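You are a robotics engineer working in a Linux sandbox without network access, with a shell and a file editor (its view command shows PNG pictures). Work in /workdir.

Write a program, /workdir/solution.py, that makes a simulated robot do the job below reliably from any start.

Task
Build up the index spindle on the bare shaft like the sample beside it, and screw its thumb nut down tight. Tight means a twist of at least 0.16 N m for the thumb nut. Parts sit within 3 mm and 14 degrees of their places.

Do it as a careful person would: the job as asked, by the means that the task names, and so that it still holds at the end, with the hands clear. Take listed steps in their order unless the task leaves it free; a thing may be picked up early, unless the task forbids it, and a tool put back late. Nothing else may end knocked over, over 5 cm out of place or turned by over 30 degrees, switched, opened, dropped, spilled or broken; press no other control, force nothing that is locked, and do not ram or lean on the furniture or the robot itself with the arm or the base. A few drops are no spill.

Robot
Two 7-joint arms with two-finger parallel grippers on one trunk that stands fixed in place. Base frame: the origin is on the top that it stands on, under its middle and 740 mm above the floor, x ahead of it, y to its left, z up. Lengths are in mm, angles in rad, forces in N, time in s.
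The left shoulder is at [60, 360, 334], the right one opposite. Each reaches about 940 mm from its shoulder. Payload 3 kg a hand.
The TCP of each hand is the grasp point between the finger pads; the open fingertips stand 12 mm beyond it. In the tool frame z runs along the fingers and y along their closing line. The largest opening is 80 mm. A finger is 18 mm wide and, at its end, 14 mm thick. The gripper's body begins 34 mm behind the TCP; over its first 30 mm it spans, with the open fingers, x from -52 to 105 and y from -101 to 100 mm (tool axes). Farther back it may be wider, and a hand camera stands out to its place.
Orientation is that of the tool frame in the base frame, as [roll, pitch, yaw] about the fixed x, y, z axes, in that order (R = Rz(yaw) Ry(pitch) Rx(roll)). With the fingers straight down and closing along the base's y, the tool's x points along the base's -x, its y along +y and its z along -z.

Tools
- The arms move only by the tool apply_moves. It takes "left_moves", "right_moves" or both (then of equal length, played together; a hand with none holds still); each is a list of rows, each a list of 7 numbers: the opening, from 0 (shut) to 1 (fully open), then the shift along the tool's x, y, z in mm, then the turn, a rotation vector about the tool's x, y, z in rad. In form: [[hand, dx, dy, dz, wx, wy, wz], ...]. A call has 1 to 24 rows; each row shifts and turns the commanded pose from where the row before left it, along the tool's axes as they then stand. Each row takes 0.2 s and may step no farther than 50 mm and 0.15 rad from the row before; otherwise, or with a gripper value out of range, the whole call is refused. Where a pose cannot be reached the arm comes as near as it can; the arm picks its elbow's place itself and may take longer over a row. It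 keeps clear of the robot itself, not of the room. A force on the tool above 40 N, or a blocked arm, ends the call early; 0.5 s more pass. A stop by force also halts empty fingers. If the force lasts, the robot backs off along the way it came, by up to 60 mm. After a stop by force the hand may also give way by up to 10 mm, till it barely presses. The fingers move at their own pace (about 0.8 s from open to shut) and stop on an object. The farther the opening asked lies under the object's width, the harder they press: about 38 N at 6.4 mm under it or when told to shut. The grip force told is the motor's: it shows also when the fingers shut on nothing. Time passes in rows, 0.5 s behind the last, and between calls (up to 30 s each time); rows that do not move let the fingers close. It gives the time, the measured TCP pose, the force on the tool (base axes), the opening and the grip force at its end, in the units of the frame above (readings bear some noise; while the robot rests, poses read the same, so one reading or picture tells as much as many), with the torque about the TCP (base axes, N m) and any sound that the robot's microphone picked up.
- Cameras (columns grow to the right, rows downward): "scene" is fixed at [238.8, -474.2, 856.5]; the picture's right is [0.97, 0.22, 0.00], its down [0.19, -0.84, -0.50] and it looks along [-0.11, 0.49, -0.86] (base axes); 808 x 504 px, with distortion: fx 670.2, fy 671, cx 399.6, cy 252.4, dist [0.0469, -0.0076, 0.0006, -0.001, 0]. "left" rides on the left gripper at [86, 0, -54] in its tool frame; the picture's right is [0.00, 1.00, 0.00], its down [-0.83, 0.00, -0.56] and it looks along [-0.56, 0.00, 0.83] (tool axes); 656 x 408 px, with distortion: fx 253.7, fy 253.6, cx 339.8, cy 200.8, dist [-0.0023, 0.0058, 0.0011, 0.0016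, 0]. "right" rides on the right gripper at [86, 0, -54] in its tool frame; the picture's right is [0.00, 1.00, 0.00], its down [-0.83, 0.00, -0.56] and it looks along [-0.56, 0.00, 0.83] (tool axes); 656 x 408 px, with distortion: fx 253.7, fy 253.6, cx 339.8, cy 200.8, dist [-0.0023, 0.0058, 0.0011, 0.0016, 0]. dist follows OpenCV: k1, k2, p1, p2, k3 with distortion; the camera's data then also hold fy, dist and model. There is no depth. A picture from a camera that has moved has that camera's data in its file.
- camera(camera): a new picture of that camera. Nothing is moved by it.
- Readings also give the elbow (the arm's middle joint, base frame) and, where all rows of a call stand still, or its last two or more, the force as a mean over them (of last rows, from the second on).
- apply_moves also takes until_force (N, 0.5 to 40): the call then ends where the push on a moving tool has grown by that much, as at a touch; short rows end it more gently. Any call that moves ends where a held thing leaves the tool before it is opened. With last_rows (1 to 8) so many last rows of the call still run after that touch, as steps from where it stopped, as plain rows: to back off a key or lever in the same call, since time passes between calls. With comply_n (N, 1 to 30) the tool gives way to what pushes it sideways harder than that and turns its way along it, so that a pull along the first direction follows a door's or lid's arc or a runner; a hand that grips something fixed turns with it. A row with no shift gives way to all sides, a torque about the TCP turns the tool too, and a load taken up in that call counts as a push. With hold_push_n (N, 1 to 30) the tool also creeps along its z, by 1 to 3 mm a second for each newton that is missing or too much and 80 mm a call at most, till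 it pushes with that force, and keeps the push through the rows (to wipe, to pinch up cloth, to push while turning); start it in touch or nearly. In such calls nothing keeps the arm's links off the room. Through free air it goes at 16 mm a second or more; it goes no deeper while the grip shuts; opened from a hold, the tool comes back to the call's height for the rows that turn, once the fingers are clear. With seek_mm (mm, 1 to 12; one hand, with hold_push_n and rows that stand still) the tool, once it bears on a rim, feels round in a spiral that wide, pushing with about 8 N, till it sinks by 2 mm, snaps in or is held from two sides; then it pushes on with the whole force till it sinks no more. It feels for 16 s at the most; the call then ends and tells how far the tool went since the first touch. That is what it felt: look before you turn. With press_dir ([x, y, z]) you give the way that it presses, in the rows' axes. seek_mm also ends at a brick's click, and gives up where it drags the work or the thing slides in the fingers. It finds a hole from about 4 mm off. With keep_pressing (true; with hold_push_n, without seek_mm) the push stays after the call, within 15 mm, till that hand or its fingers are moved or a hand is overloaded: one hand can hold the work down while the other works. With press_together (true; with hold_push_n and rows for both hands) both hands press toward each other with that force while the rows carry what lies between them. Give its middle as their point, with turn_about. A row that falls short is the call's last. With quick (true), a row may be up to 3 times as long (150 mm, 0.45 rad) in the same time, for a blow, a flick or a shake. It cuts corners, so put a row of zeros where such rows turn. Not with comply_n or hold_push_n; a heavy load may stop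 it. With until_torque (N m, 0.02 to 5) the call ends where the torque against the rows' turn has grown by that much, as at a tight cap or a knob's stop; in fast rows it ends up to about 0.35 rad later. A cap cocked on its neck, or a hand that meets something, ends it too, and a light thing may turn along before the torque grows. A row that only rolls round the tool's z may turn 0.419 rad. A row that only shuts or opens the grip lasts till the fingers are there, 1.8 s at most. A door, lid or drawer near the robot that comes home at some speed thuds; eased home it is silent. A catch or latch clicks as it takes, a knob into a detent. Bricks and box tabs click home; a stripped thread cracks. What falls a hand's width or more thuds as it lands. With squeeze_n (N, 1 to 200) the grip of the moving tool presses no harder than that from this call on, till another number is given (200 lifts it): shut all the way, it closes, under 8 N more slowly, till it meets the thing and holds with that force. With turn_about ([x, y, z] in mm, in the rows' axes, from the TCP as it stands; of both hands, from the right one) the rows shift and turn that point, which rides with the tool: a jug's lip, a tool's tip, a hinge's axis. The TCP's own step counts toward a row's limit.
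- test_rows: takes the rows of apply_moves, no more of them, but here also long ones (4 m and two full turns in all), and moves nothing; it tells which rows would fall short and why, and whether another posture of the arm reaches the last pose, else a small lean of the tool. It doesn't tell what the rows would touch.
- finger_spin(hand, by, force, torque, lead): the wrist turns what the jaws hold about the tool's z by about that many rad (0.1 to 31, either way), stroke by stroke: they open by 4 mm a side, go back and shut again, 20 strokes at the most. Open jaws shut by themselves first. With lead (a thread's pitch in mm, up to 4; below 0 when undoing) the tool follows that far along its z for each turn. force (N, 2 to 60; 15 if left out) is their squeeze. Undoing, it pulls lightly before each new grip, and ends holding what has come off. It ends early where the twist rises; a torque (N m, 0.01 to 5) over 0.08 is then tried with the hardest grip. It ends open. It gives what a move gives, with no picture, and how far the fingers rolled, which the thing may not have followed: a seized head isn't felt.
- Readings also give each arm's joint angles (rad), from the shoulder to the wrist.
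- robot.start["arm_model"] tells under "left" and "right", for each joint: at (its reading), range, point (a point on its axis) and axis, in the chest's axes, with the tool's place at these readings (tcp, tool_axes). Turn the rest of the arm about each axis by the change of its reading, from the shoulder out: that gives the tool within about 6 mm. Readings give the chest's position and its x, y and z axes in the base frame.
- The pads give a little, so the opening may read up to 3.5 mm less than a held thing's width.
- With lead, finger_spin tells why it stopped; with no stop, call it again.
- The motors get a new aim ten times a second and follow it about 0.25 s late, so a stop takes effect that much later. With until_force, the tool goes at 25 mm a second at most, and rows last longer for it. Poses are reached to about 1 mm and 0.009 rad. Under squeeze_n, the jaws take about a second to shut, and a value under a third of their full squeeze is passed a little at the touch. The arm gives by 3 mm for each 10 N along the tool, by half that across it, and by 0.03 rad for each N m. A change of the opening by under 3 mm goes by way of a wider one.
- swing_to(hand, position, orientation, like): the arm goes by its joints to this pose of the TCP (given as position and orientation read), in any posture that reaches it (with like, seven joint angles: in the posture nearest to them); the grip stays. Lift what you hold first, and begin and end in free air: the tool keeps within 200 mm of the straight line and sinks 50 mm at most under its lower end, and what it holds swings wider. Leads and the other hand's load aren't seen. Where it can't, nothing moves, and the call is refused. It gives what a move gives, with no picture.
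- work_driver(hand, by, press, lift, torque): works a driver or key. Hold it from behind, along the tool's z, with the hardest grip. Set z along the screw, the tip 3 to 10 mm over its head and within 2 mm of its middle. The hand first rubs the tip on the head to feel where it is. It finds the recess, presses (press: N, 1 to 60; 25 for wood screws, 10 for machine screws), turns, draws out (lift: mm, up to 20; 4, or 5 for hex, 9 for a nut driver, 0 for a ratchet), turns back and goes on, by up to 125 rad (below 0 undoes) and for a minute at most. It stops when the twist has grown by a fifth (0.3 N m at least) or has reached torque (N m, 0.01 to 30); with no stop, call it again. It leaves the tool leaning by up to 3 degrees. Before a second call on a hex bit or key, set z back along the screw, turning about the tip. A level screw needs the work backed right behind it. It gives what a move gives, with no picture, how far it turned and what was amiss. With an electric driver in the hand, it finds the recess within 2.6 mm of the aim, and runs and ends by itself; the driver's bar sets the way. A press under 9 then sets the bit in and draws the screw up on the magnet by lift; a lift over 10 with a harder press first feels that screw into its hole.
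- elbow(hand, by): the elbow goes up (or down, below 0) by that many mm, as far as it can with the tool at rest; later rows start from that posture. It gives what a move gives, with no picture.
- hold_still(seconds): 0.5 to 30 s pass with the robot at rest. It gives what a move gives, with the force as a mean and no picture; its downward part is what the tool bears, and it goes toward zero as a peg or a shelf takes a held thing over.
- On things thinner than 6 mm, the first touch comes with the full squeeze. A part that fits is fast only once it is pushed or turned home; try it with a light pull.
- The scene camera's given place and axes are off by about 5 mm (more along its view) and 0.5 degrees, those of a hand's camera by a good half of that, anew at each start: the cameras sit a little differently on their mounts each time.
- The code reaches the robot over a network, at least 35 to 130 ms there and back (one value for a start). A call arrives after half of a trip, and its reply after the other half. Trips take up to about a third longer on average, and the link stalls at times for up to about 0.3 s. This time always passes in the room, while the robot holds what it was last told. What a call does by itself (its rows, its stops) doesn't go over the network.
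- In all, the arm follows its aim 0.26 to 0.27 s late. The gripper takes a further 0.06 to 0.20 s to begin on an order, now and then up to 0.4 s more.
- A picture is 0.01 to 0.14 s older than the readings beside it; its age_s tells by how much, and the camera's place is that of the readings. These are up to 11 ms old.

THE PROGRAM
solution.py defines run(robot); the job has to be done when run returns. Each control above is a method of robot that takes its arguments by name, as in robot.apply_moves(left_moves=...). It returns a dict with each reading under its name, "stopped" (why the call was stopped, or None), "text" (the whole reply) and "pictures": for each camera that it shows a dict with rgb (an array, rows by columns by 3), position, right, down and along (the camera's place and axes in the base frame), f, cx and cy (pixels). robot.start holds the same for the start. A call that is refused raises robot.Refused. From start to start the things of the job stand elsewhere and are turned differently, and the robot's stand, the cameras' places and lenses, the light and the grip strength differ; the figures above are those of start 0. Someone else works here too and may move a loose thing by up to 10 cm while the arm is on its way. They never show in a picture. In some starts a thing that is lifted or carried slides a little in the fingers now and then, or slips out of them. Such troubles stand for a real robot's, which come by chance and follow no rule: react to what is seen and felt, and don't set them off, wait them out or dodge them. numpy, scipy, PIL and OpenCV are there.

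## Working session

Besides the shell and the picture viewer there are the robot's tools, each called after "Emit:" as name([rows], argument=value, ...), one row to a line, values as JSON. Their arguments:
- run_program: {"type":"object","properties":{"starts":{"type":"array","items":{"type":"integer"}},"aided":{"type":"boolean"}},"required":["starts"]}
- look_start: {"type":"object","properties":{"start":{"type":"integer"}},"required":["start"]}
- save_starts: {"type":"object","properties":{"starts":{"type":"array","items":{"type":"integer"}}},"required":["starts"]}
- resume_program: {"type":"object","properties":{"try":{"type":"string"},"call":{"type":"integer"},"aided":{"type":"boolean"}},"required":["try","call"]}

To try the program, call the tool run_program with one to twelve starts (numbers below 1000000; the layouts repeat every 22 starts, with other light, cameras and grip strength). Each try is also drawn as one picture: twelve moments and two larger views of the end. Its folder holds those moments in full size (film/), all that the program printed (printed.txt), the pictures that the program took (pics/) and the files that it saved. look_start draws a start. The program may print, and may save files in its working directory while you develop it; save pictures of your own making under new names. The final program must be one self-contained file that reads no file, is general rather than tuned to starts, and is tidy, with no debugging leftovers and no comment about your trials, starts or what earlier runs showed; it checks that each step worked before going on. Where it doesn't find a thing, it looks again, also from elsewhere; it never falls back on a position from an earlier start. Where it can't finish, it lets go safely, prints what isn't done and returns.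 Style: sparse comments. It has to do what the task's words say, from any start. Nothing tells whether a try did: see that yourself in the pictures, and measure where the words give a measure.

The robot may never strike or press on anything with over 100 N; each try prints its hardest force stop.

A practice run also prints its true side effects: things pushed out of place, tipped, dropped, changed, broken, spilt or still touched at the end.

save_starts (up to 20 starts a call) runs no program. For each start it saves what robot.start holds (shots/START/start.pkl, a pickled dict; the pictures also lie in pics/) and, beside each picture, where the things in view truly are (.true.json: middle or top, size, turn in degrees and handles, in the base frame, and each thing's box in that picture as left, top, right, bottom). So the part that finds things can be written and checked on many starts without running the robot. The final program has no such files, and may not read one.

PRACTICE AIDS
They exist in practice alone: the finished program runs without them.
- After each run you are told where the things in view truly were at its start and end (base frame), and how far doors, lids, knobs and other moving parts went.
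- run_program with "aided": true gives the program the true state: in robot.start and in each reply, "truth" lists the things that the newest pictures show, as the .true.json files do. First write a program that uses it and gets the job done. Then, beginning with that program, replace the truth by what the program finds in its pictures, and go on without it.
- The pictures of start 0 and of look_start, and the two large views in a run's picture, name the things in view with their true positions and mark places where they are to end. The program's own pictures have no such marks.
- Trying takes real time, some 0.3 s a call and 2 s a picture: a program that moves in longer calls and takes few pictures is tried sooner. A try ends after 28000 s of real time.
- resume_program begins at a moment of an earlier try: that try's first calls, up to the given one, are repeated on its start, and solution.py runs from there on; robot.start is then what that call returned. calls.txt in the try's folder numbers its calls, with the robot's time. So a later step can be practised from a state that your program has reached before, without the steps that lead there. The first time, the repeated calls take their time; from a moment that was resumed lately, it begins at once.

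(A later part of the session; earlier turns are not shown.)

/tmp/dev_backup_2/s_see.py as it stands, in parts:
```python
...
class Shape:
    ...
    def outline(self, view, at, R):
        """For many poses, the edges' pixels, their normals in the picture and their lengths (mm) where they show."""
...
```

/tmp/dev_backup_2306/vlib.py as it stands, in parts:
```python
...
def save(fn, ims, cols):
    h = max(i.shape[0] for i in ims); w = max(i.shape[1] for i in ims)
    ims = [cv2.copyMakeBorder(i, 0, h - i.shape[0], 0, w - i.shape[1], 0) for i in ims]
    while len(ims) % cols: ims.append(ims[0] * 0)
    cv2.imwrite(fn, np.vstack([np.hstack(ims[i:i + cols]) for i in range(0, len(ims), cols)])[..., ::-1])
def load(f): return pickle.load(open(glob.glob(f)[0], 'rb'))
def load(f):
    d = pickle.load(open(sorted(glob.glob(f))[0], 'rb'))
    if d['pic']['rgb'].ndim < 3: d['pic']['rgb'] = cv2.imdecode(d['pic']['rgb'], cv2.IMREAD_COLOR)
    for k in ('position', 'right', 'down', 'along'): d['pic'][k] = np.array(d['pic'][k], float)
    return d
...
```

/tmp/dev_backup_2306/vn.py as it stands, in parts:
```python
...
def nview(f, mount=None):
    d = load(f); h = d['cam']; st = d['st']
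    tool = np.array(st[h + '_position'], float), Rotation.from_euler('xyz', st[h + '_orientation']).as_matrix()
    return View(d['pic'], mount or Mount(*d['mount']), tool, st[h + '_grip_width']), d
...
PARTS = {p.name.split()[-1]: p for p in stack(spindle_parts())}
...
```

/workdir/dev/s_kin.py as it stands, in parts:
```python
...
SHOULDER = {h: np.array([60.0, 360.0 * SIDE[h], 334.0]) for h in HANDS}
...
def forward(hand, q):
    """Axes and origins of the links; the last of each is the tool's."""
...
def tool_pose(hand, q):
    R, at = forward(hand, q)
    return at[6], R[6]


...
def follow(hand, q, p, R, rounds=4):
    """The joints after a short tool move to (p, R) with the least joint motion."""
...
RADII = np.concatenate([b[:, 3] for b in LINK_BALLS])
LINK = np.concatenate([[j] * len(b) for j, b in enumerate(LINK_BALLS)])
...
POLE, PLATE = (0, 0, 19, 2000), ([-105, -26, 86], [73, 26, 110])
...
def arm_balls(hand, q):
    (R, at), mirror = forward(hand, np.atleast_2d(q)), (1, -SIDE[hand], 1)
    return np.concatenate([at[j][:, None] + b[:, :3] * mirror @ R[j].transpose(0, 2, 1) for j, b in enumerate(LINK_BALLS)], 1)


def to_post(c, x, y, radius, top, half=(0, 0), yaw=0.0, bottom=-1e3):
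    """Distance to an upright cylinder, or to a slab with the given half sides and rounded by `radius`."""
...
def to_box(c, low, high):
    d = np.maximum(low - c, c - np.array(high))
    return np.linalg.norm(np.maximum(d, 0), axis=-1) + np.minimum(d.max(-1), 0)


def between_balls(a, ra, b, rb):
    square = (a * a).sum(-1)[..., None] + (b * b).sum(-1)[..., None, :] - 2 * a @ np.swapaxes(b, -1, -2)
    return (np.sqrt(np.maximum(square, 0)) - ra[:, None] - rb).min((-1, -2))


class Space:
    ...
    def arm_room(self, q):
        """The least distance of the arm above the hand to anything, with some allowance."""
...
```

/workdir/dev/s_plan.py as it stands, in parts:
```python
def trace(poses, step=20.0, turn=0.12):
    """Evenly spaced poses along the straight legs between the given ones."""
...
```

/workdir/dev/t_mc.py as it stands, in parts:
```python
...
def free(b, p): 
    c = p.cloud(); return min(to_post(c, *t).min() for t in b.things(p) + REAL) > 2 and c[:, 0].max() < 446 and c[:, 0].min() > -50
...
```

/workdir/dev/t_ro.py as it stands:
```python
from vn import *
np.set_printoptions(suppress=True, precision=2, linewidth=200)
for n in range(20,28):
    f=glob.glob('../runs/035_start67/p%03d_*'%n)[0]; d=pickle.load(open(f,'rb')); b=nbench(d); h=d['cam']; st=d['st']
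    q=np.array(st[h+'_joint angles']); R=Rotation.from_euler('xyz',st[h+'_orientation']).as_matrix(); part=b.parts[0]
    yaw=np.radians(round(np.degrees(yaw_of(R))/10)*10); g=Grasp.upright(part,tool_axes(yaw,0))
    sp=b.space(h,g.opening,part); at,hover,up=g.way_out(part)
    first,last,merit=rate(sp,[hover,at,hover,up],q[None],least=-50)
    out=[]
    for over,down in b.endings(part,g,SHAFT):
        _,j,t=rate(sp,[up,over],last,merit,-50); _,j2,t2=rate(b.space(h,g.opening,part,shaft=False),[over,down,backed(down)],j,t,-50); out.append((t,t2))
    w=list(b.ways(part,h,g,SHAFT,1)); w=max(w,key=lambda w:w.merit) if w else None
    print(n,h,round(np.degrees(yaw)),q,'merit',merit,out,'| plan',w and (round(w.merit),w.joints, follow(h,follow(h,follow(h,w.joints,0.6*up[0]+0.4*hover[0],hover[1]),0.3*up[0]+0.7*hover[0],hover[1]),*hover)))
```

```bash
cd /workdir/dev && cat >> t_ro.py <<'EOF'
    if n in (20,27):
      def comps(q):
        c=arm_balls(h,q)[0]; upm=(LINK>=1)&(LINK<=5); near,far=LINK<=1,LINK>=4
        out={'pole':to_post(c,*POLE)-RADII,'wall':b.wall-c[:,0]-RADII,'plate':to_box(c,*PLATE)-RADII}
        r={k:(round(float(v[upm].min()),1),int(LINK[upm][v[upm].argmin()])) for k,v in out.items()}
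        r['self']=round(float(between_balls(c[None,far],RADII[far],c[None,near],RADII[near])[0]),1)
        r['col']=round(float((np.minimum(*[to_post(c[far], x, y, 58, z) for x, y, z in SHOULDER.values()])-RADII[far]).min()),1)
        return r, sp.arm_room(q[None]), forward(h,q)[1][2]
      for j in (w.joints,q):
        print('   ',j,comps(j))
        for pose in trace([tool_pose(h,j),at],25)[1:]: j=follow(h,j,*pose); print('      ',pose[0][2].round(),j,comps(j))
EOF
OMP_NUM_THREADS=1 python t_ro.py | cut -c1-250; python - <<'EOF'
import pickle,glob
for n in (28,):
    d=pickle.load(open(glob.glob('/workdir/runs/035_start67/p%03d_*'%n)[0],'rb')); print(d['st']['left_joint angles'], d['st']['left_elbow'])
EOF
```

```text
20 left -30 [-0.71  0.92  1.35  2.77 -1.49  0.89  1.43] merit [0.09] [(array([0.09]), array([-0.17]))] | plan (18, array([-0.99,  0.75,  1.77,  2.84, -1.09,  0.85,  1.23]), array([-0.61,  0.61,  1.3 ,  2.79, -1.32,  0.6 ,  1.38]))
    [-0.99  0.75  1.77  2.84 -1.09  0.85  1.23] ({'pole': (179.3, 4), 'wall': (94.3, 3), 'plate': (229.4, 5), 'self': 33.8, 'col': 101.1}, array([33.76]), array([239.58, 485.82, 576.04]))
       124.0 [-0.91  0.69  1.66  2.83 -1.15  0.77  1.26] ({'pole': (181.3, 5), 'wall': (88.8, 3), 'plate': (213.3, 5), 'self': 27.6, 'col': 97.8}, array([27.63]), array([245.11, 465.22, 581.64]))
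       103.0 [-0.81  0.64  1.54  2.82 -1.2   0.7   1.3 ] ({'pole': (181.3, 5), 'wall': (82.3, 3), 'plate': (198.0, 5), 'self': 24.9, 'col': 97.3}, array([24.93]), array([251.99, 442.68, 584.93]))
       82.0 [-0.69  0.61  1.39  2.8  -1.27  0.63  1.35] ({'pole': (181.3, 5), 'wall': (73.7, 3), 'plate': (183.5, 5), 'self': 27.4, 'col': 99.9}, array([27.43]), array([261.44, 420.64, 583.81]))
       61.0 [-0.56  0.62  1.24  2.78 -1.36  0.59  1.41] ({'pole': (181.3, 5), 'wall': (61.7, 3), 'plate': (170.1, 5), 'self': 36.6, 'col': 105.4}, array([36.56]), array([274.65, 402.46, 576.45]))
       40.0 [-0.45  0.65  1.11  2.74 -1.46  0.58  1.48] ({'pole': (181.3, 5), 'wall': (47.4, 3), 'plate': (158.0, 5), 'self': 51.2, 'col': 111.6}, array([39.4]), array([290.81, 389.55, 563.17]))
       19.0 [-0.37  0.71  1.01  2.71 -1.55  0.58  1.54] ({'pole': (181.3, 5), 'wall': (32.8, 3), 'plate': (147.3, 5), 'self': 68.5, 'col': 115.3}, array([24.8]), array([307.49, 380.43, 546.12]))
    [-0.71  0.92  1.35  2.77 -1.49  0.89  1.43] ({'pole': (181.5, 5), 'wall': (30.4, 3), 'plate': (175.0, 5), 'self': 33.7, 'col': 103.5}, array([22.43]), array([310.66, 469.2 , 512.63]))
       44.0 [-0.63  0.93  1.24  2.74 -1.58  0.86  1.48] ({'pole': (181.4, 5), 'wall': (19.2, 3), 'plate': (160.1, 5), 'self': 46.9, 'col': 109.0}, array([11.23]), array([323.7 , 455.29, 501.46]))
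       19.0 [-0.56  0.96  1.14  2.71 -1.67  0.85  1.53] ({'pole': (181.3, 5), 'wall': (8.4, 3), 'plate': (147.3, 5), 'self': 63.8, 'col': 114.3}, array([0.36]), array([336.59, 443.46, 486.29]))
21 left -60 [-0.72  0.95  1.36  2.77 -1.51  0.92  0.92] merit [-1.58] [(array([-1.58]), array([-2.43]))] | plan (18, array([-0.98,  0.78,  1.76,  2.84, -1.12,  0.88,  0.72]), array([-0.63,  0.65,  1.31,  2.78, -1.35,  0.65,  0.87]))
22 left -80 [-0.72  0.93  1.36  2.77 -1.5   0.9   0.56] merit [-0.71] [(array([-0.71]), array([-1.41]))] | plan (18, array([-1.  ,  0.73,  1.78,  2.84, -1.08,  0.83,  0.35]), array([-0.59,  0.57,  1.29,  2.79, -1.3 ,  0.57,  0.5 ]))
23 left -100 [-0.68  0.81  1.34  2.78 -1.44  0.79  0.21] merit [6.65] [(array([6.65]), array([6.65]))] | plan (18, array([-0.99,  0.75,  1.77,  2.84, -1.09,  0.85,  0.01]), array([-0.6 ,  0.6 ,  1.3 ,  2.79, -1.32,  0.6 ,  0.16]))
24 left -120 [-0.71  0.9   1.36  2.78 -1.49  0.88 -0.14] merit [0.76] [(array([0.76]), array([0.33]))] | plan (18, array([-1.  ,  0.73,  1.78,  2.84, -1.08,  0.84, -0.35]), array([-0.59,  0.58,  1.29,  2.79, -1.3 ,  0.57, -0.2 ]))
25 left 170 [-0.68  0.81  1.34  2.77 -1.44  0.8  -1.37] merit [6.45] [(array([6.45]), array([6.45]))] | plan (17, array([-0.99,  0.76,  1.76,  2.84, -1.1 ,  0.86, -1.56]), array([-0.61,  0.62,  1.3 ,  2.79, -1.33,  0.62, -1.41]))
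26 left 150 [-0.71  0.94  1.36  2.77 -1.5   0.91 -1.7 ] merit [-1.06] [(array([-1.06]), array([-1.98]))] | plan (18, array([-0.99,  0.74,  1.77,  2.84, -1.09,  0.85, -1.91]), array([-0.6 ,  0.59,  1.29,  2.79, -1.31,  0.59, -1.76]))
27 left -10 [-0.4   0.31  1.15  2.83 -1.01  0.33  1.54] merit [8.02] [(array([8.02]), array([8.02]))] | plan (17, array([-0.98,  0.77,  1.76,  2.84, -1.11,  0.87,  1.59]), array([-0.62,  0.64,  1.31,  2.79, -1.34,  0.63,  1.74]))
    [-0.98  0.77  1.76  2.84 -1.11  0.87  1.59] ({'pole': (180.5, 4), 'wall': (91.2, 3), 'plate': (229.6, 5), 'self': 32.9, 'col': 100.7}, array([32.86]), array([242.97, 489.05, 571.76]))
       124.0 [-0.91  0.72  1.66  2.83 -1.16  0.79  1.62] ({'pole': (181.5, 5), 'wall': (85.4, 3), 'plate': (213.5, 5), 'self': 26.9, 'col': 97.5}, array([26.94]), array([248.9 , 469.28, 576.98]))
       103.0 [-0.81  0.67  1.53  2.82 -1.22  0.72  1.66] ({'pole': (181.5, 5), 'wall': (78.4, 3), 'plate': (198.1, 5), 'self': 24.5, 'col': 97.1}, array([24.55]), array([256.26, 447.77, 579.84]))
       82.0 [-0.7   0.64  1.39  2.8  -1.29  0.66  1.7 ] ({'pole': (181.5, 5), 'wall': (69.5, 3), 'plate': (183.7, 5), 'self': 27.3, 'col': 99.8}, array([27.33]), array([266.08, 426.73, 578.42]))
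       61.0 [-0.58  0.64  1.25  2.77 -1.38  0.62  1.76] ({'pole': (181.5, 5), 'wall': (57.7, 3), 'plate': (170.3, 5), 'self': 36.4, 'col': 105.3}, array([36.43]), array([279.19, 409.13, 571.07]))
       40.0 [-0.47  0.68  1.13  2.74 -1.47  0.61  1.83] ({'pole': (181.5, 5), 'wall': (43.9, 3), 'plate': (158.1, 5), 'self': 50.7, 'col': 111.4}, array([35.86]), array([294.83, 396.26, 558.06]))
       19.0 [-0.39  0.73  1.03  2.71 -1.57  0.61  1.89] ({'pole': (181.5, 5), 'wall': (29.8, 3), 'plate': (147.5, 5), 'self': 67.8, 'col': 115.2}, array([21.85]), array([310.9 , 386.98, 541.33]))
    [-0.4   0.31  1.15  2.83 -1.01  0.33  1.54] ({'pole': (176.2, 4), 'wall': (122.4, 3), 'plate': (176.1, 5), 'self': 33.4, 'col': 104.0}, array([33.45]), array([207.94, 340.79, 624.53]))
       52.0 [-0.22  0.35  0.95  2.8  -1.14  0.31  1.64] ({'pole': (182.3, 5), 'wall': (105.9, 3), 'plate': (165.7, 5), 'self': 45.8, 'col': 106.1}, array([45.78]), array([225.47, 328.59, 613.82]))
       36.0 [-0.11  0.42  0.82  2.76 -1.27  0.31  1.75] ({'pole': (181.9, 5), 'wall': (88.2, 3), 'plate': (156.1, 5), 'self': 62.2, 'col': 108.9}, array([62.23]), array([244.52, 320.1 , 600.5 ]))
       19.0 [-0.04  0.48  0.73  2.72 -1.4   0.32  1.85] ({'pole': (181.5, 5), 'wall': (72.0, 3), 'plate': (147.5, 5), 'self': 79.8, 'col': 113.0}, array([63.96]), array([262.24, 312.77, 586.05]))
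[-0.073, 0.494, 0.764, 2.716, -1.407, 0.335, 1.861] [266.8, 318.2, 584.9]
```

```bash
cd /workdir/runs && for d in 030_* 033_* 035_*; do s=$(grep -c SLIPPED $d/printed.txt); t=$(grep -c " take \[" $d/trace.txt); m=$(grep -c " moved " $d/printed.txt); sl=$(grep -c " slid " $d/printed.txt); r=$(grep -c "RULED" $d/printed.txt); echo -n "$d slips $s/$t moved $m slid $sl ruled $r | "; grep -A1 SLIPPED $d/printed.txt | grep FIND | sed -E 's/.*FIND (thumb )?(\w+) .* (T|t)([0-9]+)$/\2:\4/' | tr '\n' ' '; echo; done
```

```text
030_start48 slips 2/6 moved 0 slid 1 ruled 0 | pulley:0 disc:0 
030_start50 slips 3/11 moved 2 slid 0 ruled 1 | spacer:0 nut:180 nut:90 
030_start51 slips 0/5 moved 1 slid 0 ruled 0 | 
030_start52 slips 1/8 moved 0 slid 0 ruled 0 | nut:0 
030_start54 slips 1/8 moved 0 slid 0 ruled 0 | spacer:180 
030_start58 slips 0/3 moved 1 slid 0 ruled 0 | 
030_start59 slips 0/7 moved 1 slid 0 ruled 1 | 
030_start61 slips 0/6 moved 1 slid 0 ruled 0 | 
030_start62 slips 0/8 moved 0 slid 0 ruled 0 | 
030_start64 slips 0/7 moved 0 slid 0 ruled 0 | 
030_start65 slips 0/8 moved 1 slid 1 ruled 0 | 
033_start44 slips 0/6 moved 0 slid 0 ruled 0 | 
033_start45 slips 0/6 moved 0 slid 0 ruled 0 | 
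033_start46 slips 0/5 moved 0 slid 0 ruled 0 | 
033_start47 slips 0/8 moved 1 slid 0 ruled 0 | 
033_start49 slips 2/8 moved 0 slid 0 ruled 2 | pulley:0 spacer:0 
033_start53 slips 0/6 moved 1 slid 0 ruled 0 | 
033_start55 slips 0/5 moved 0 slid 0 ruled 0 | 
033_start56 slips 0/6 moved 1 slid 0 ruled 0 | 
033_start57 slips 5/12 moved 2 slid 0 ruled 0 | disc:0 disc:0 spacer:180 nut:180 nut:0 
033_start60 slips 0/5 moved 0 slid 0 ruled 0 | 
033_start63 slips 0/7 moved 1 slid 0 ruled 0 | 
035_start50 slips 0/8 moved 1 slid 0 ruled 1 | 
035_start66 slips 0/6 moved 0 slid 0 ruled 0 | 
035_start67 slips 4/9 moved 0 slid 0 ruled 10 | pulley:0 pulley:0 pulley:0 nut:0 
035_start68 slips 0/5 moved 0 slid 0 ruled 0 | 
035_start69 slips 12/22 moved 6 slid 1 ruled 8 | pulley:0 pulley:90 pulley:90 pulley:0 disc:0 disc:0 nut:180 nut:180 nut:180 nut:180 nut:90 nut:180 
035_start70 slips 0/5 moved 0 slid 0 ruled 0 | 
035_start71 slips 0/2 moved 1 slid 0 ruled 0 | 
035_start72 slips 0/8 moved 0 slid 0 ruled 1 | 
035_start73 slips 0/5 moved 1 slid 0 ruled 0 | 
035_start74 slips 0/6 moved 0 slid 0 ruled 0 | 
035_start75 slips 5/10 moved 0 slid 0 ruled 1 | pulley:0 disc:0 disc:0 disc:0 nut:0 
035_start76 slips 0/7 moved 0 slid 0 ruled 1 | 
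```

```bash
cd /workdir/runs && head -24 035_start69/printed.txt | cut -c1-150; grep -h " moved " 030_*/printed.txt 033_*/printed.txt 035_*/printed.txt | cut -c1-110 | head -40
```

```text
44 survey [154.8 100. ] 179.9 [255.2 359.7] 446.0 pdsft missing []
131  SLIPPED at [175.3  34.6 146.3] 0.0
138  FIND pulley 1 views [194.9  -7.7   0. ] t0 y-122 err [-0.1  0.3  0. ] y-2 T0
162  SLIPPED at [209.7 -14.8  90.3] 0.1
168  FIND pulley 1 views [208.7 -13.2  19.1] t85 y155 err [-4.3 -7.2  0.1] y-88 T90
189  moved pulley [208.7 -13.2  19.1] [130.  119.4   4.6] t14 y-121 err [-83.  125.4 -14.4] y-4 T90
189  NO PLAN [130.  119.4   4.6] t14 y-121 err [-83.  125.4 -14.4] y-4 T90
219  FIND pulley 1 views [217.5   2.9  19.2] t90 y153 err [4.5 8.9 0.2] y-90 T90
236  RULED OUT pulley approach 1456 None
245  FIND pulley 1 views [208.3 -14.1  19.2] t87 y157 err [-4.7 -8.1  0.2] y-86 T90
266  RULED OUT pulley approach 1456 None
276  FIND pulley 1 views [208.3 -14.6  19.2] t88 y-29 err [-4.7 -8.6  0.2] y88 T90
313  SLIPPED at [320.2 -85.6  51.3] 0.1
324  FIND pulley 1 views [309.5 -84.6  19.1] t85 y-27 err [0.5 8.4 0.1] y-108 T90
342  RULED OUT pulley approach 1456 None
349  FIND pulley 1 views [ 307.  -102.1   19.2] t88 y-12 err [-2.  -9.1  0.2] y-93 T90
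391  RULED OUT pulley approach 1456 None
400  FIND pulley 1 views [307.5 -99.3  18.7] t77 y-179 err [-1.5 -6.3 -0.3] y100 T90
440  RULED OUT pulley approach 1456 None
444  FIND pulley 1 views [309.5 -86.4  18.7] t77 y-0 err [ 0.5  6.6 -0.3] y-81 T90
461  moved pulley [309.5 -86.4  18.7] [ 306.8 -102.5   19.1] t88 y171 err [-2.2 -9.5  0.1] y90 T90
506  set down pulley [260.4 -65.2   0. ] t0 y-56 err [ -0.6  -1.2 -10. ] y173 T180
538  SLIPPED at [199.   37.3 147.1] 0.0
544  FIND pulley 1 views [225.8 -36.7   0. ] t0 y111 err [-0.2  0.3  0. ] y1 T0
128  moved disc [260.5   1.6   0. ] [206.5 -52.    0. ] t0 y-108 err [ 0.5 -0.   0. ] y-0 T0
616  moved thumb nut [206.3   6.9   0. ] [206.8   6.4  14. ] t180 y153 err [0.8 0.4 7. ] y0 T180
248  moved spacer [227.7 143.1  -0. ] [152.7 205.2  -0. ] t0 y-127 err [-0.3  0.2 -0. ] y0 T0
313  moved spacer [ 53.4 205.    0. ] [ 97.3 278.5   0. ] t0 y1 err [0.3 0.5 0. ] y0 T0
199  moved disc [ 202.2 -257.4    0. ] [ 162.  -221.8    0. ] t0 y166 err [0.  0.2 0. ] y91 T0
205  moved disc [250.2 -33.8  -0. ] [312.5 -14.   -0. ] t0 y-17 err [ 0.5  0.  -0. ] y-0 T0
213  moved spacer [ 56.5 227.7   0. ] [ -6.4 215.1   0. ] t0 y9 err [-0.4  0.1  0. ] y0 T0
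175  moved disc [ 178.2 -212.2    0. ] [ 248.7 -221.2    0. ] t0 y-6 err [-0.3 -0.2  0. ] y-0 T0
356  moved thumb nut [301.2 -20.7   0. ] [252.  -97.1   0. ] t0 y-84 err [-0.  -0.1  0. ] y0 T0
166  moved disc [  84.8 -164.3    0. ] [  11.9 -209.8    0. ] t0 y-5 err [-0.1  0.2  0. ] y1 T0
198  moved disc [ 244.3 -148.5   -0. ] [314.5 -81.7   0. ] t0 y-12 err [0.5 0.3 0. ] y-0 T0
481  moved thumb nut [220.2  99.8  -0. ] [220.   99.7  14. ] t180 y-117 err [-0.   0.7  7. ] y-0 T180
292  moved spacer [257.4  17.6   0. ] [278.9 -64.2   0. ] t0 y103 err [-0.1  0.8  0. ] y-0 T0
70  moved pulley [127.3 -78.1   0. ] [ 127.9 -130.9    0. ] t0 y-80 err [-0.1  0.1  0. ] y-0 T0
189  moved pulley [208.7 -13.2  19.1] [130.  119.4   4.6] t14 y-121 err [-83.  125.4 -14.4] y-4 T90
461  moved pulley [309.5 -86.4  18.7] [ 306.8 -102.5   19.1] t88 y171 err [-2.2 -9.5  0.1] y90 T90
982  moved thumb nut [264.  127.2   0. ] [263.6 126.9  14. ] t180 y123 err [ 0.6 -0.1  7. ] y-0 T180
1268  moved thumb nut [ 336.1 -176.2    0. ] [ 336.  -177.7   16.4] t169 y-83 err [-0.  -1.7  9.4] y0 T180
1421  moved thumb nut [235.6  73.    0. ] [235.4  73.4  14. ] t180 y-116 err [-0.6  0.4  7. ] y0 T180
1668  moved thumb nut [290.4 -21.5   0. ] [290.5 -21.3  14. ] t180 y-18 err [ 0.5 -0.3  7. ] y-0 T180
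207  moved spacer [162.1 254.5   0. ] [149.1 334.2   0. ] t0 y25 err [0.1 0.2 0. ] y0 T0
222  moved spacer [227.6 143.2   0. ] [294.6  88.5  -0. ] t0 y-117 err [-0.4 -0.5 -0. ] y0 T0
```

```bash
cd /workdir/runs && awk '$1>160 && $1<470' 035_start69/trace.txt | cut -c1-150 | grep -v "on shaft" | head -70
```

```text
160.6 apply_moves stopped: stopped in row 3 (left hand): the held thing left the tool; the commanded pose is now the measured one sound: None
168.2 look 19 find left [226.6 -22.7 191.4]
168.2    rec pulley 0.90 [208.7 -13.2  19.1] t85 y155 err [-4.3 -7.2  0.1] y-88 T90
168.2   notice pulley True [208.7 -13.2  19.1] t85 y155 err [-4.3 -7.2  0.1] y-88 T90
168.2 plan pulley [208.7 -13.2  19.1] t85 y155 err [-4.3 -7.2  0.1] y-88 T90 left m9 p-0.60 stage 9s
189.0 look 20 approach left [203.7 -23.1  64.2]
189.0    rec pulley 0.18 [238.1  62.8  14.5] t49 y153 err [25.1 68.8 -4.5] y-90 T90
189.0    rec pulley 0.66 [130.  119.4   4.6] t14 y-121 err [-83.  125.4 -14.4] y-4 T90
189.0    rec pulley 0.38 [182.  123.    4.4] t13 y39 err [-31.  129.  -14.6] y156 T90
189.0    rec pulley 0.33 [174.2 127.9  14. ] t47 y-11 err [-38.8 133.9  -5. ] y106 T90
189.0   notice pulley True [130.  119.4   4.6] t14 y-121 err [-83.  125.4 -14.4] y-4 T90
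189.0 plan pulley [130.  119.4   4.6] t14 y-121 err [-83.  125.4 -14.4] y-4 T90 None 20s
218.8 look 21 find left [203.8 -36.7 191.3]
218.8    rec pulley 0.90 [217.5   2.9  19.2] t90 y153 err [4.5 8.9 0.2] y-90 T90
218.8   notice pulley True [217.5   2.9  19.2] t90 y153 err [4.5 8.9 0.2] y-90 T90
218.8 plan pulley [217.5   2.9  19.2] t90 y153 err [4.5 8.9 0.2] y-90 T90 left m11 p-0.48 stage 9s
236.4 look 22 approach left [221.8  10.2  69.3]
236.4    rec pulley 0.25 [197.6 -38.    8.4] t26 y88 err [-15.4 -32.  -10.6] y-155 T90
236.4   notice pulley False [217.5   2.9  19.2] t90 y153 err [4.5 8.9 0.2] y-90 T90
245.2 look 23 find left [235.8  10.3 192. ]
245.2    rec pulley 0.40 [ 69.9 266.8  13.8] t46 y-13 err [-143.1  272.8   -5.2] y104 T90
245.2    rec pulley 0.92 [208.3 -14.1  19.2] t87 y157 err [-4.7 -8.1  0.2] y-86 T90
245.2   notice pulley True [208.3 -14.1  19.2] t87 y157 err [-4.7 -8.1  0.2] y-86 T90
245.2 plan pulley [208.3 -14.1  19.2] t87 y157 err [-4.7 -8.1  0.2] y-86 T90 left m11 p-0.58 stage 9s
266.2 look 24 approach left [199.4 -31.1  65. ]
266.2    rec pulley 0.14 [252.5  81.6   0. ] t0 y-49 err [ 39.5  87.6 -19. ] y68 T90
266.2    rec pulley 0.00 [190.6  20.7  20. ] t0 y-122 err [-22.4  26.7   1. ] y-5 T90
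266.2    rec pulley 0.29 [117.9  40.   20. ] t0 y74 err [-95.1  46.    1. ] y-169 T90
266.2    rec pulley 0.34 [193.2 140.    3.4] t10 y-62 err [-19.8 146.  -15.6] y55 T90
266.2   notice pulley False [208.3 -14.1  19.2] t87 y157 err [-4.7 -8.1  0.2] y-86 T90
275.7 look 25 find left [199.8 -44.2 191.5]
275.7    rec pulley 0.93 [208.3 -14.6  19.2] t88 y-29 err [-4.7 -8.6  0.2] y88 T90
275.7   notice pulley True [208.3 -14.6  19.2] t88 y-29 err [-4.7 -8.6  0.2] y88 T90
275.7 plan pulley [208.3 -14.6  19.2] t88 y-29 err [-4.7 -8.6  0.2] y88 T90 left m18 p0.81 stage 9s
290.8 look 26 approach left [193.  -44.7  59.1]
290.8    rec pulley 0.31 [427.5  28.2  10.2] t32 y-27 err [214.5  34.2  -8.8] y90 T90
290.8    rec pulley 0.53 [208.6 -14.   19.1] t87 y-26 err [-4.4 -8.   0.1] y91 T90
290.8   notice pulley True [208.6 -14.   19.1] t87 y-26 err [-4.4 -8.   0.1] y91 T90
298.9  take [209.3 -13.2  16.3] t87 y-27 err [-3.7 -7.2 -2.7] y91 T90 w 36.7
307.5 apply_moves stopped: stopped in row 7 (left hand): the force on the tool changed by as much as was asked; the commanded pose now lies on the row
323.8 look 27 find left [ 313.1 -109.4  191.2]
323.8    rec pulley 0.85 [309.5 -84.6  19.1] t85 y-27 err [0.5 8.4 0.1] y-108 T90
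323.8   notice pulley True [309.5 -84.6  19.1] t85 y-27 err [0.5 8.4 0.1] y-108 T90
323.8 plan pulley [309.5 -84.6  19.1] t85 y-27 err [0.5 8.4 0.1] y-108 T90 left m10 p-0.60 stage 9s
341.8 look 28 approach left [ 301.7 -128.3   65.7]
341.8    rec pulley 0.15 [316.2  34.6   0. ] t0 y161 err [  7.2 127.6 -19. ] y80 T90
341.8   notice pulley False [309.5 -84.6  19.1] t85 y-27 err [0.5 8.4 0.1] y-108 T90
349.1 look 29 find left [ 294.7 -140.   191.1]
349.1    rec pulley 0.95 [ 307.  -102.1   19.2] t88 y-12 err [-2.  -9.1  0.2] y-93 T90
349.1   notice pulley True [ 307.  -102.1   19.2] t88 y-12 err [-2.  -9.1  0.2] y-93 T90
349.1 plan pulley [ 307.  -102.1   19.2] t88 y-12 err [-2.  -9.1  0.2] y-93 T90 right m8 p-0.60 stage 8s
390.7 look 30 approach right [ 304.5 -116.9   66.2]
390.7    rec pulley 0.29 [311.6 -22.6   5.8] t17 y-147 err [  2.6  70.4 -13.2] y132 T90
390.7    rec pulley 0.00 [218.6 -14.2  20. ] t0 y70 err [-90.4  78.8   1. ] y-11 T90
390.7   notice pulley False [ 307.  -102.1   19.2] t88 y-12 err [-2.  -9.1  0.2] y-93 T90
399.6 look 31 find right [ 304.5 -103.2  191.8]
399.6    rec pulley 0.90 [307.5 -99.3  18.7] t77 y-179 err [-1.5 -6.3 -0.3] y100 T90
399.6    rec pulley 0.48 [  65.7 -262.    18.7] t77 y-2 err [-243.3 -169.    -0.3] y-83 T90
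399.6    rec pulley 0.78 [  40.5 -266.9   18.7] t77 y16 err [-268.5 -173.9   -0.3] y-65 T90
399.6   notice pulley True [307.5 -99.3  18.7] t77 y-179 err [-1.5 -6.3 -0.3] y100 T90
399.6 plan pulley [307.5 -99.3  18.7] t77 y-179 err [-1.5 -6.3 -0.3] y100 T90 left m10 p-0.50 stage 10s
439.5 look 32 approach left [313.  -56.9  70.9]
439.5    rec pulley 0.14 [ 295.1 -175.9    7.7] t24 y-143 err [-13.9 -82.9 -11.3] y136 T90
439.5   notice pulley False [307.5 -99.3  18.7] t77 y-179 err [-1.5 -6.3 -0.3] y100 T90
444.2 look 33 find left [301.1 -63.6 191.6]
444.2    rec pulley 0.84 [309.5 -86.4  18.7] t77 y-0 err [ 0.5  6.6 -0.3] y-81 T90
444.2   notice pulley True [309.5 -86.4  18.7] t77 y-0 err [ 0.5  6.6 -0.3] y-81 T90
444.2 plan pulley [309.5 -86.4  18.7] t77 y-0 err [ 0.5  6.6 -0.3] y-81 T90 left m16 p0.83 stage 9s
460.8 look 34 approach left [ 299.4 -137.5   58.2]
460.8    rec pulley 0.67 [ 306.8 -102.3   19.2] t88 y-9 err [-2.2 -9.3  0.2] y-90 T90
```

```bash
cd /workdir/dev && cat s_see.py
```

```text
# ---------------------------------------------------------------- pictures

FINGER_OUTLINE = ([(0, 12.5), (15, 12.5), (15, -6), (0, -6)], [(15, 12.5), (4, -6), (11, -27), (28, -27)],
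                  [(0, -26), (28, -26), (28, -40), (0, -40)])
COLOURS = {"mat": (0, 0, 0), "grey": (0.26, 0.12, 0.04), "black": (0.24, 0.22, -0.1), "brown": (0.45, 0.03, -0.14),
           "red": (0.9, 0.11, -0.06), "yellow": (0.38, -0.45, 0), "blue": (-0.11, 0.5, -0.04)}


@dataclass
class Mount:
    """A camera's place and axes (right, down, along) on what carries it, with the correction found for them."""
    position: np.ndarray
    axes: np.ndarray
    error: np.ndarray

    @classmethod
    def given(cls, picture, tool):
        axes = Rotation.from_matrix(np.stack([picture[k] for k in ("right", "down", "along")], 1)).as_matrix()
        return cls(*relative(tool, (picture["position"], axes)), np.zeros(6))


class View:
    """A picture without distortion. For a hand's camera, `opening` tells where the fingers block the sight."""

    def __init__(self, picture, mount, tool, opening=None):
        self.mount, self.tool, self.edge_maps = mount, tool, {}
        self.K = np.array([[picture["f"], 0, picture["cx"]], [0, picture["fy"], picture["cy"]], [0, 0, 1]], float)
        size = picture["rgb"].shape[1::-1]
        source = cv2.initUndistortRectifyMap(self.K, np.array(picture["dist"], float), None, self.K, size, cv2.CV_32FC2)[0]
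        self.rgb = cv2.remap(picture["rgb"].astype(np.float32), source, None, cv2.INTER_CUBIC, borderMode=cv2.BORDER_REPLICATE)
        self.free = ((source > 1) & (source < np.subtract(size, 2))).all(2).astype(np.uint8)
        if opening is not None:
            pieces = [[(x, side * (opening / 2 + y), z) for x in (-10, 10) for y, z in outline]
                      for side in (-1, 1) for outline in FINGER_OUTLINE]
            for corners in pieces + [list(product((-18, 18), (-100, 100), (-33, -60)))]:
                self.cover(self.free, tool[0] + corners @ tool[1].T)
            self.free = cv2.erode(self.free, np.ones((5, 5)))

    def camera(self):
        given = compose(self.tool, (self.mount.position, self.mount.axes))
        return compose(given, (self.mount.error[:3], turned(self.mount.error[3:])))

    def pixels(self, points):
        p, R = self.camera()
        seen = (points - p) @ (self.K @ R.T).T
        return seen[..., :2] / np.maximum(seen[..., 2:], 1)

    def at_level(self, pixels, z):
        """Where the lines of sight through the pixels come down to the height z."""
        p, R = self.camera()
        rays = np.concatenate([pixels, np.ones_like(pixels[..., :1])], -1) @ (R @ np.linalg.inv(self.K)).T
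        return p + rays * ((z - p[2]) / np.minimum(rays[..., 2], -1e-3))[..., None]

    def cover(self, image, points):
        """Blacks out what the convex hull of the points hides."""
        p, R = self.camera()
        corners = np.clip(self.pixels(points[(points - p) @ R[:, 2] > 5]), -1e4, 1e4).round().astype(np.int32)
        if len(corners):
            cv2.fillConvexPoly(image, cv2.convexHull(corners), 0)

    @cached_property
    def colours(self):
        """For each pixel the number of its colour in COLOURS, judged against the green mat."""
        light = np.log(cv2.GaussianBlur(self.rgb, (0, 0), 0.8).clip(0) + 8)
        tone = np.dstack([light[..., 0] - light[..., 1], light[..., 2] - light[..., 1], 0.12 * light[..., 1]])
        green = (tone[..., 0] < -0.15) & (abs(tone[..., 1] + 0.13) < 0.15)
        tone -= np.median(tone[green], 0) if green.sum() > 500 else (-0.27, -0.13, 0.56)
        return np.argmin([((tone - colour) ** 2).sum(2) for colour in COLOURS.values()], 0)

    def shows(self, colour):
        return (self.colours == list(COLOURS).index(colour)) * self.free

    def edge_match(self, pixels, normals, blur):
        """How clearly edges with these normals show at the pixels (about 1 if they do), and if the sight is free."""
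        if blur not in self.edge_maps:
            grey = self.rgb.mean(2, keepdims=True)
            smooth = cv2.GaussianBlur(grey + 2 * (self.rgb - grey), (0, 0), 0.6)
            gx, gy = (cv2.Scharr(smooth, -1, dx, 1 - dx) for dx in (1, 0))
            power = (gx * gx + gy * gy).sum(2)
            level = cv2.GaussianBlur(power, (0, 0), 2.5) + 12 * np.median(power)
            field = np.dstack([(gx * gx - gy * gy).sum(2), 2 * (gx * gy).sum(2)]) * (self.free / level / 2)[..., None]
            field = cv2.GaussianBlur(field, (0, 0), blur) * np.hypot(1, blur) if blur else field
            self.edge_maps[blur] = np.dstack([field, self.free]).astype(np.float32)
        c, s, free = np.moveaxis(sample(self.edge_maps[blur], pixels), -1, 0)
        x, y = normals[..., 0], normals[..., 1]
        return np.clip((x * x - y * y) * c + 2 * x * y * s, -0.2, 1.5) * free, free


def sample(image, pixels):
    pixels = np.clip(pixels, -9, 9999).astype(np.float32)
    return cv2.remap(image, pixels, None, cv2.INTER_LINEAR)


# ---------------------------------------------------------------- shapes

UPRIGHT = np.diag([3, 3, 0, 0, 0, 0.3])[[0, 1, 5]]
ANY_WAY = np.diag([3, 3, 1.5, 0.25, 0.25, 0.3])


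def ring(radius, z, angles):
    return np.stack([radius * np.cos(angles), radius * np.sin(angles), z + 0 * angles], -1)


def surface(solids, step, rise):
    """Points on the faces and the sides of round solids."""
    rings = [(radius, z, spread) for r, low, high, spread in solids for radius in np.arange(r, 7, -step)
             for z in np.linspace(low, high, 1 + int(np.ceil((high - low) / rise)) if radius == r else 2)]
    return np.vstack([ring(r, z, np.pi + np.linspace(-spread, spread, int(2 * spread * r / step) + 2)) for r, z, spread in rings])


class Shape:
    """The edges of a part made of round solids (radius, bottom, top, half angle); the bore's flat faces along x."""

    def __init__(self, solids, bore, flat=None, slots=None, waist=0.0):
        self.pieces, self.solids, self.keyed = [], solids, flat is not None
        self.height = max(solid[2] for solid in solids)
        for r, low, high, spread in solids:
            angles = np.pi + np.linspace(-spread, spread, int(spread * (6 + r / 5)) + 1)
            out = ring(1, 0, (angles[1:] + angles[:-1]) / 2)
            for z, face in ((high, UP), (low, -UP)):
                if not any(wider > r and a <= z <= b and whole == np.pi for wider, a, b, whole in solids):
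                    self.add(ring(r, z, angles), face, out)
                for side in (-1, 1) if spread < np.pi else ():
                    angle = np.pi + side * spread
                    self.add(ring(np.linspace(solids[0][0], r, 6), z, np.full(6, angle)), face, side * ring(1, 0, angle + np.pi / 2))
        for z, face in ((self.height, UP), (0, -UP)):
            corner = np.arccos((flat or bore) / bore)
            hole = ring(bore, z, np.linspace(corner, 2 * np.pi - corner, 17))
            self.add(np.vstack([hole, np.linspace(hole[-1], hole[0], 7)[1:]]) if flat else hole, face, face)
            for angle, side in product(np.arange(8) * np.pi / 4 if slots else (), (-1, 1)):
                self.add(np.array([[x, side * slots[2], min(z, solids[1][2])] for x in slots[:2]]) @ rot(2, angle).T, face, face)
        self.points, self.steps, self.first, self.second = map(np.concatenate, zip(*self.pieces))
        self.flanks = np.array([(r - waist, low + t * (high - low), side, (high - low) / 4) for r, low, high, _ in solids
                                for t in (0.2, 0.4, 0.6, 0.8) for side in (-1, 1) if high - low > 3]).T
        self.steps = np.vstack([self.steps, np.outer(self.flanks[3], UP)])
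        self.middle, self.size = (self.points.min(0) + self.points.max(0)) / 2, np.ptp(self.points[:, 0]) / 2
        self.cloud, self.skin = surface(solids, 4, 20), surface(solids, 1.2, 1.2)

    def add(self, line, first, second):
        """An edge between two faces with these normals."""
        steps = np.diff(line, axis=0)
        self.pieces.append((line[1:] - steps / 2, steps, first + 0 * steps, second + 0 * steps))

    def seen_from(self, eye):
        """For many eyes, the points of the edges and of the flanks' outlines, and which of them show."""
        r, z, side, _ = self.flanks
        away, way = np.hypot(eye[:, :1], eye[:, 1:2]), np.arctan2(eye[:, 1:2], eye[:, :1])
        flanks = ring(r, z, way + side * np.arccos(r / np.maximum(away, r)))
        points = np.hstack([np.broadcast_to(self.points, (len(eye), *self.points.shape)), flanks])
        first, second = (eye @ normal.T > (self.points * normal).sum(1) for normal in (self.first, self.second))
        shown = np.hstack([first | second, away > r])
        (px, py, pz), (x, y, z) = np.moveaxis(points, -1, 0), np.moveaxis(eye[:, None] - points, -1, 0)
        nearest = -(px * x + py * y) / (x * x + y * y + 1e-6)
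        for r, low, high, spread in self.solids if len(self.solids) > 1 else ():
            a, b = (low + 0.1 - pz) / (z + 1e-6), (high - 0.1 - pz) / (z + 1e-6)
            enter, leave = np.maximum(np.minimum(a, b), 0), np.maximum(a, b)
            t = np.clip(nearest, enter, leave)
            distance = np.hypot(px + t * x, py + t * y)
            shown &= (leave < 0) | (distance > r - 0.3) | (-px - t * x < np.cos(spread) * distance)
        return points, shown

    def outline(self, view, at, R):
        """For many poses, the edges' pixels, their normals in the picture and their lengths (mm) where they show."""
        eye, axes = view.camera()
        points, shown = self.seen_from(np.einsum("ni,nij->nj", eye - at, R))
        to_picture = (view.K @ axes.T @ R).transpose(0, 2, 1)
        seen = points @ to_picture + ((at - eye) @ axes @ view.K.T)[:, None]
        pixels, steps = seen[..., :2] / np.maximum(seen[..., 2:], 1), self.steps @ to_picture
        dx, dy = np.moveaxis(steps[..., :2] - pixels * steps[..., 2:], -1, 0) / view.K[0, 0]
        length = np.hypot(dx, dy) + 1e-6
        return pixels, np.stack([dy / length, -dx / length], -1), length * shown

    def evidence(self, views, at, R, blur=0):
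        """For many poses, the length of the edges in sight and how much of it the pictures bear out."""
        total = 0
        for view in views:
            pixels, normals, length = self.outline(view, at, R)
            match, free = view.edge_match(pixels, normals, blur)
            total += (np.array([free, match]) * length).sum(-1)
        return total

    def score(self, views, at, R, blur=0):
        length, found = self.evidence(views, at, R, blur)
        return found - 0.3 * length

    def clearness(self, views, pose):
        length, found = self.evidence(views, pose[0][None], pose[1][None])[:, 0]
        return found / (length + 20)

    def moved(self, pose, by):
        R = turned(by[..., 3:]) @ pose[1]
        return pose[0] + by[..., :3] + (pose[1] - R) @ self.middle, R

    def refine(self, views, pose, spread, reaches=(3, 2, 1.5, 1.2, 1, 1, 1, 1)):
        """Draws the edges to those in the pictures. `spread` has a likely shift and turn for each freedom."""
        x, trials = np.zeros(len(spread)), 0.01 * np.eye(len(spread) + 1, len(spread), -1)
        for reach in reaches:
            stiffness, pull, offsets = np.eye(len(x)), -x, reach * np.linspace(-2.5, 2.5, 21)
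            for view in views:
                pixels, normals, length = self.outline(view, *self.moved(pose, (x + trials) @ spread))
                slope = ((pixels[1:] - pixels[0]) * normals[0]).sum(-1) / 0.01
                match = view.edge_match(pixels[0] + offsets[:, None, None] * normals[0], normals[0], 0)[0]
                odds = np.maximum(match, 0) ** 3 * np.exp(-0.5 * (offsets[:, None] / reach) ** 2)
                sure = odds.max(0) / (odds.max(0) + 0.1)
                weighted = slope * length[0] * sure / reach ** 2
                stiffness += weighted @ slope.T
                pull += weighted @ (offsets @ odds / (odds.sum(0) + 1e-9))
            x = x + np.linalg.solve(stiffness, pull)
        return self.moved(pose, x @ spread)

    def best(self, views, at, R, spread, blur, count):
        """Refines the most promising of many poses and gives the best."""
        chunks = np.array_split(np.arange(len(at)), len(at) // 400 + 1)
        scores = np.concatenate([self.score(views, at[k], R[k], blur) for k in chunks])
        poses = []
        for _ in range(count):
            k = np.argmax(scores)
            poses.append(self.refine(views, (at[k], R[k]), spread, (1.5 * blur, blur, 0.7 * blur + 0.3, 1.2, 1, 1)))
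            scores[(np.linalg.norm(at - at[k], axis=1) < 3) & ((R * R[k]).sum(1)[:, 0 if self.keyed else 2::2].min(1) > 0.97)] -= 1e3
        best = poses[np.argmax(self.score(views, *map(np.array, zip(*poses))))]
        return self.refine(views, self.best_turn(views, self.refine(views, best, spread)), spread, (1,) * 8)

    def best_turn(self, views, pose):
        """The pose turned about the part's own axis so that the flat of the bore fits best."""
        R = pose[1] @ rot(2, np.radians(np.arange(0, 360 if self.keyed else 1, 1.5)))
        scores = self.score(views, np.tile(pose[0], (len(R), 1)), R)
        return pose[0], R[np.argmax(ndimage.gaussian_filter1d(scores, 2, mode="wrap"))]

    def search(self, views, spot, levels, rng, tipped):
        """The pose of a part that shows round the spot and rests on one of the levels, upright or in any way."""
        n = 5000 if tipped else 700
        tilt = np.where(rng.random(n) < 0.5, rng.choice([np.pi / 2, np.pi], n), np.arccos(rng.uniform(-1, 1, n))) * tipped
        R = rot(2, rng.uniform(0, 2 * np.pi, n)) @ rot(1, tilt) @ rot(2, rng.uniform(0, 2 * np.pi, n))
        height = rng.choice(levels, n) - (R[:, 2] @ (self.points - self.middle).T).min(1)
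        eye = views[0].camera()[0]
        middle = eye + np.outer((height - eye[2]) / (spot[2] - eye[2]), spot - eye) + rng.normal(size=(n, 3)) * (3, 3, 0)
        blur = np.clip(round(2 * views[0].K[0, 0] / np.linalg.norm(spot - eye)), 1, 4)
        return self.best(views, middle - R @ self.middle, R, ANY_WAY if tipped else UPRIGHT, blur, 30 if tipped else 8)


# ---------------------------------------------------------------- finding things

SCREWS = np.array([(x, y, 23.2) for x in (-28, 28) for y in (-38, 38)])


def grid(low, high, z, step):
    x, y = np.mgrid[low[0]:high[0] + step / 2:step, low[1]:high[1] + step / 2:step]
    return np.dstack([x, y, np.full_like(x, z)])


def bench_grid(z, step):
    return grid((-100.0, -520.0), (520.0, 520.0), z, step)


def placed(points, place):
    return points @ rot(2, place[2]).T + (*place[:2], 0)


def screw_likeness(view, points):
    """How much each point of a level grid looks like a bright screw head on a black plate."""
    step, pixels = points[1, 0, 0] - points[0, 0, 0], view.pixels(points)
    r = step * np.hypot(*np.mgrid[-int(6 / step):int(6 / step) + 1, -int(6 / step):int(6 / step) + 1])
    grey = np.pad(sample(view.rgb.mean(2), pixels), len(r) // 2, "edge")
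    likeness = cv2.matchTemplate(grey, np.exp(-((r - 2) / 1.4) ** 2).astype(np.float32), cv2.TM_CCOEFF_NORMED)
    black = cv2.blur(sample(view.shows("black").astype(np.float32), pixels), (int(16 / step) | 1,) * 2)
    return likeness * (black > 0.5) * (cv2.blur(sample(view.shows("grey").astype(np.float32), pixels), r.shape) > 0.03)


def find_plates(views):
    """The places (x, y, turn) of the black base plates, known by their screws."""
    points = bench_grid(SCREWS[0, 2], 1.0)
    seen = np.max([screw_likeness(view, points) for view in views], 0)
    seen = cv2.GaussianBlur(cv2.dilate((seen > 0.7).astype(np.float32), np.ones((5, 5))), (0, 0), 2)
    turns = np.pi + np.radians(np.arange(-90, 90, 2))
    votes = np.array([sum(np.roll(seen, -corner.round().astype(int)[:2], (0, 1)) for corner in placed(SCREWS, (0, 0, turn)))[::2, ::2]
                      for turn in turns])
    plates = []
    while votes.max() > 2.1:
        k, i, j = np.unravel_index(votes.argmax(), votes.shape)
        plates.append(np.array([*points[2 * i, 2 * j, :2], turns[k]]))
        votes[:, np.linalg.norm(points[::2, ::2, :2] - plates[-1][:2], axis=2) < 80] = 0
    return plates


def screw_pixels(view, plate, reach):
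    """The numbers and the pixels of those screws of a plate that show within `reach` mm of where they are expected."""
    found = []
    for n, screw in enumerate(placed(SCREWS, plate)):
        points = grid(screw - reach - 8, screw + reach + 8, screw[2], 0.4)
        likeness, points = screw_likeness(view, points)[20:-20, 20:-20], points[20:-20, 20:-20]
        peak = np.linalg.norm(points - points.reshape(-1, 3)[likeness.argmax()], axis=2) < 2
        if likeness.max() > 0.75:
            weight = peak * np.maximum(likeness - 0.9 * likeness.max(), 0)
            found.append((n, view.pixels((points * weight[..., None]).sum((0, 1)) / weight.sum())))
    return found


def adjust(views, plate, reach, mount=None):
    """The plate's place by its screws in the views; with a mount, that is corrected too. None if too few show."""
    sightings = [(view, n, pixel) for view in views for n, pixel in screw_pixels(view, plate, reach)]
    if len(sightings) < (10 if mount else 2):
        return None
    likely = np.array([3, 3, 0.05, 2, 2, 4, 0.005, 0.005, 0.005])[:9 if mount else 3]

    def misses(x):
        if mount:
            mount.error = x[3:] * likely[3:]
        screws = placed(SCREWS, plate + x[:3] * likely[:3])
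        return np.concatenate([view.pixels(screws[n]) - pixel for view, n, pixel in sightings] + [0.15 * x])

    x = least_squares(misses, np.zeros(len(likely)), loss="soft_l1", f_scale=0.3).x
    return plate + x[:3] * likely[:3] if np.median(abs(misses(x))) < 0.6 else None


def find_wall(views):
    """How far ahead the mat ends, if that is seen."""
    points = bench_grid(0.0, 2.0)
    mat, wall = (sum(sample(view.shows(colour), view.pixels(points)).sum(1) for view in views) for colour in ("mat", "grey"))
    ends = np.flatnonzero((mat[:-4] > 60) & (mat[4:] < 0.1 * mat[:-4]) & (wall[4:] > 60))
    return points[ends[-1] + 1, 0, 0] if len(ends) else None


def spots_of(view, mask, radius):
    """The middles of the patches of about this radius (mm) in the mask, as points a little above the bench."""
    points = bench_grid(9.0, 2.0)
    flat = sample(mask.astype(np.float32), view.pixels(points))
    patch = cv2.GaussianBlur(flat, (0, 0), 0.3 * radius) - cv2.GaussianBlur(flat, (0, 0), 0.7 * radius)
    peaks = (patch == ndimage.maximum_filter(patch, int(radius))) & (patch > 0.15)
    return points[peaks][np.argsort(-patch[peaks])[:4]]
```

```bash
cd /workdir/dev && cat > v19.py <<'EOF'
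from vn import *
ims=[]
for n in (20,22,24,28,30,32,26,31):
    f=glob.glob('../runs/035_start69/p%03d_*'%n)[0]; v,d=nview(f); p=PARTS['pulley']; pose=d['parts']['pulley'][0]
    im=np.clip(v.rgb*(.6+.4*v.free[...,None])*1.1,0,255).astype(np.uint8).copy()
    if pose is not None:
        px,_,vis=(x[0] for x in p.shape.outline(v,pose[0][None],pose[1][None]))
        for q in px[vis>0]: cv2.circle(im,tuple(np.round(q).astype(int).tolist()),1,(255,0,255),-1)
    cv2.putText(im,str(n),(5,20),0,.7,(255,255,0),2); ims.append(im)
Image.fromarray(np.vstack([np.hstack(ims[i:i+2]) for i in range(0,8,2)])).save('/tmp/v19.png')
EOF
OMP_NUM_THREADS=1 python v19.py
```

```text
Traceback (most recent call last):
  File "/workdir/dev/v19.py", line 10, in <module>
    Image.fromarray(np.vstack([np.hstack(ims[i:i+2]) for i in range(0,8,2)])).save('/tmp/v19.png')
    ^^^^^
NameError: name 'Image' is not defined. Did you mean: 'ndimage'?
```

View /tmp/v19.png

```text
The path /tmp/v19.png does not exist. Please provide a valid path.
```

```bash
cd /workdir/dev && sed -i 's/^ims=\[\]/from PIL import Image\nims=[]/' v19.py && OMP_NUM_THREADS=1 python v19.py
```

```text
(no output)
```

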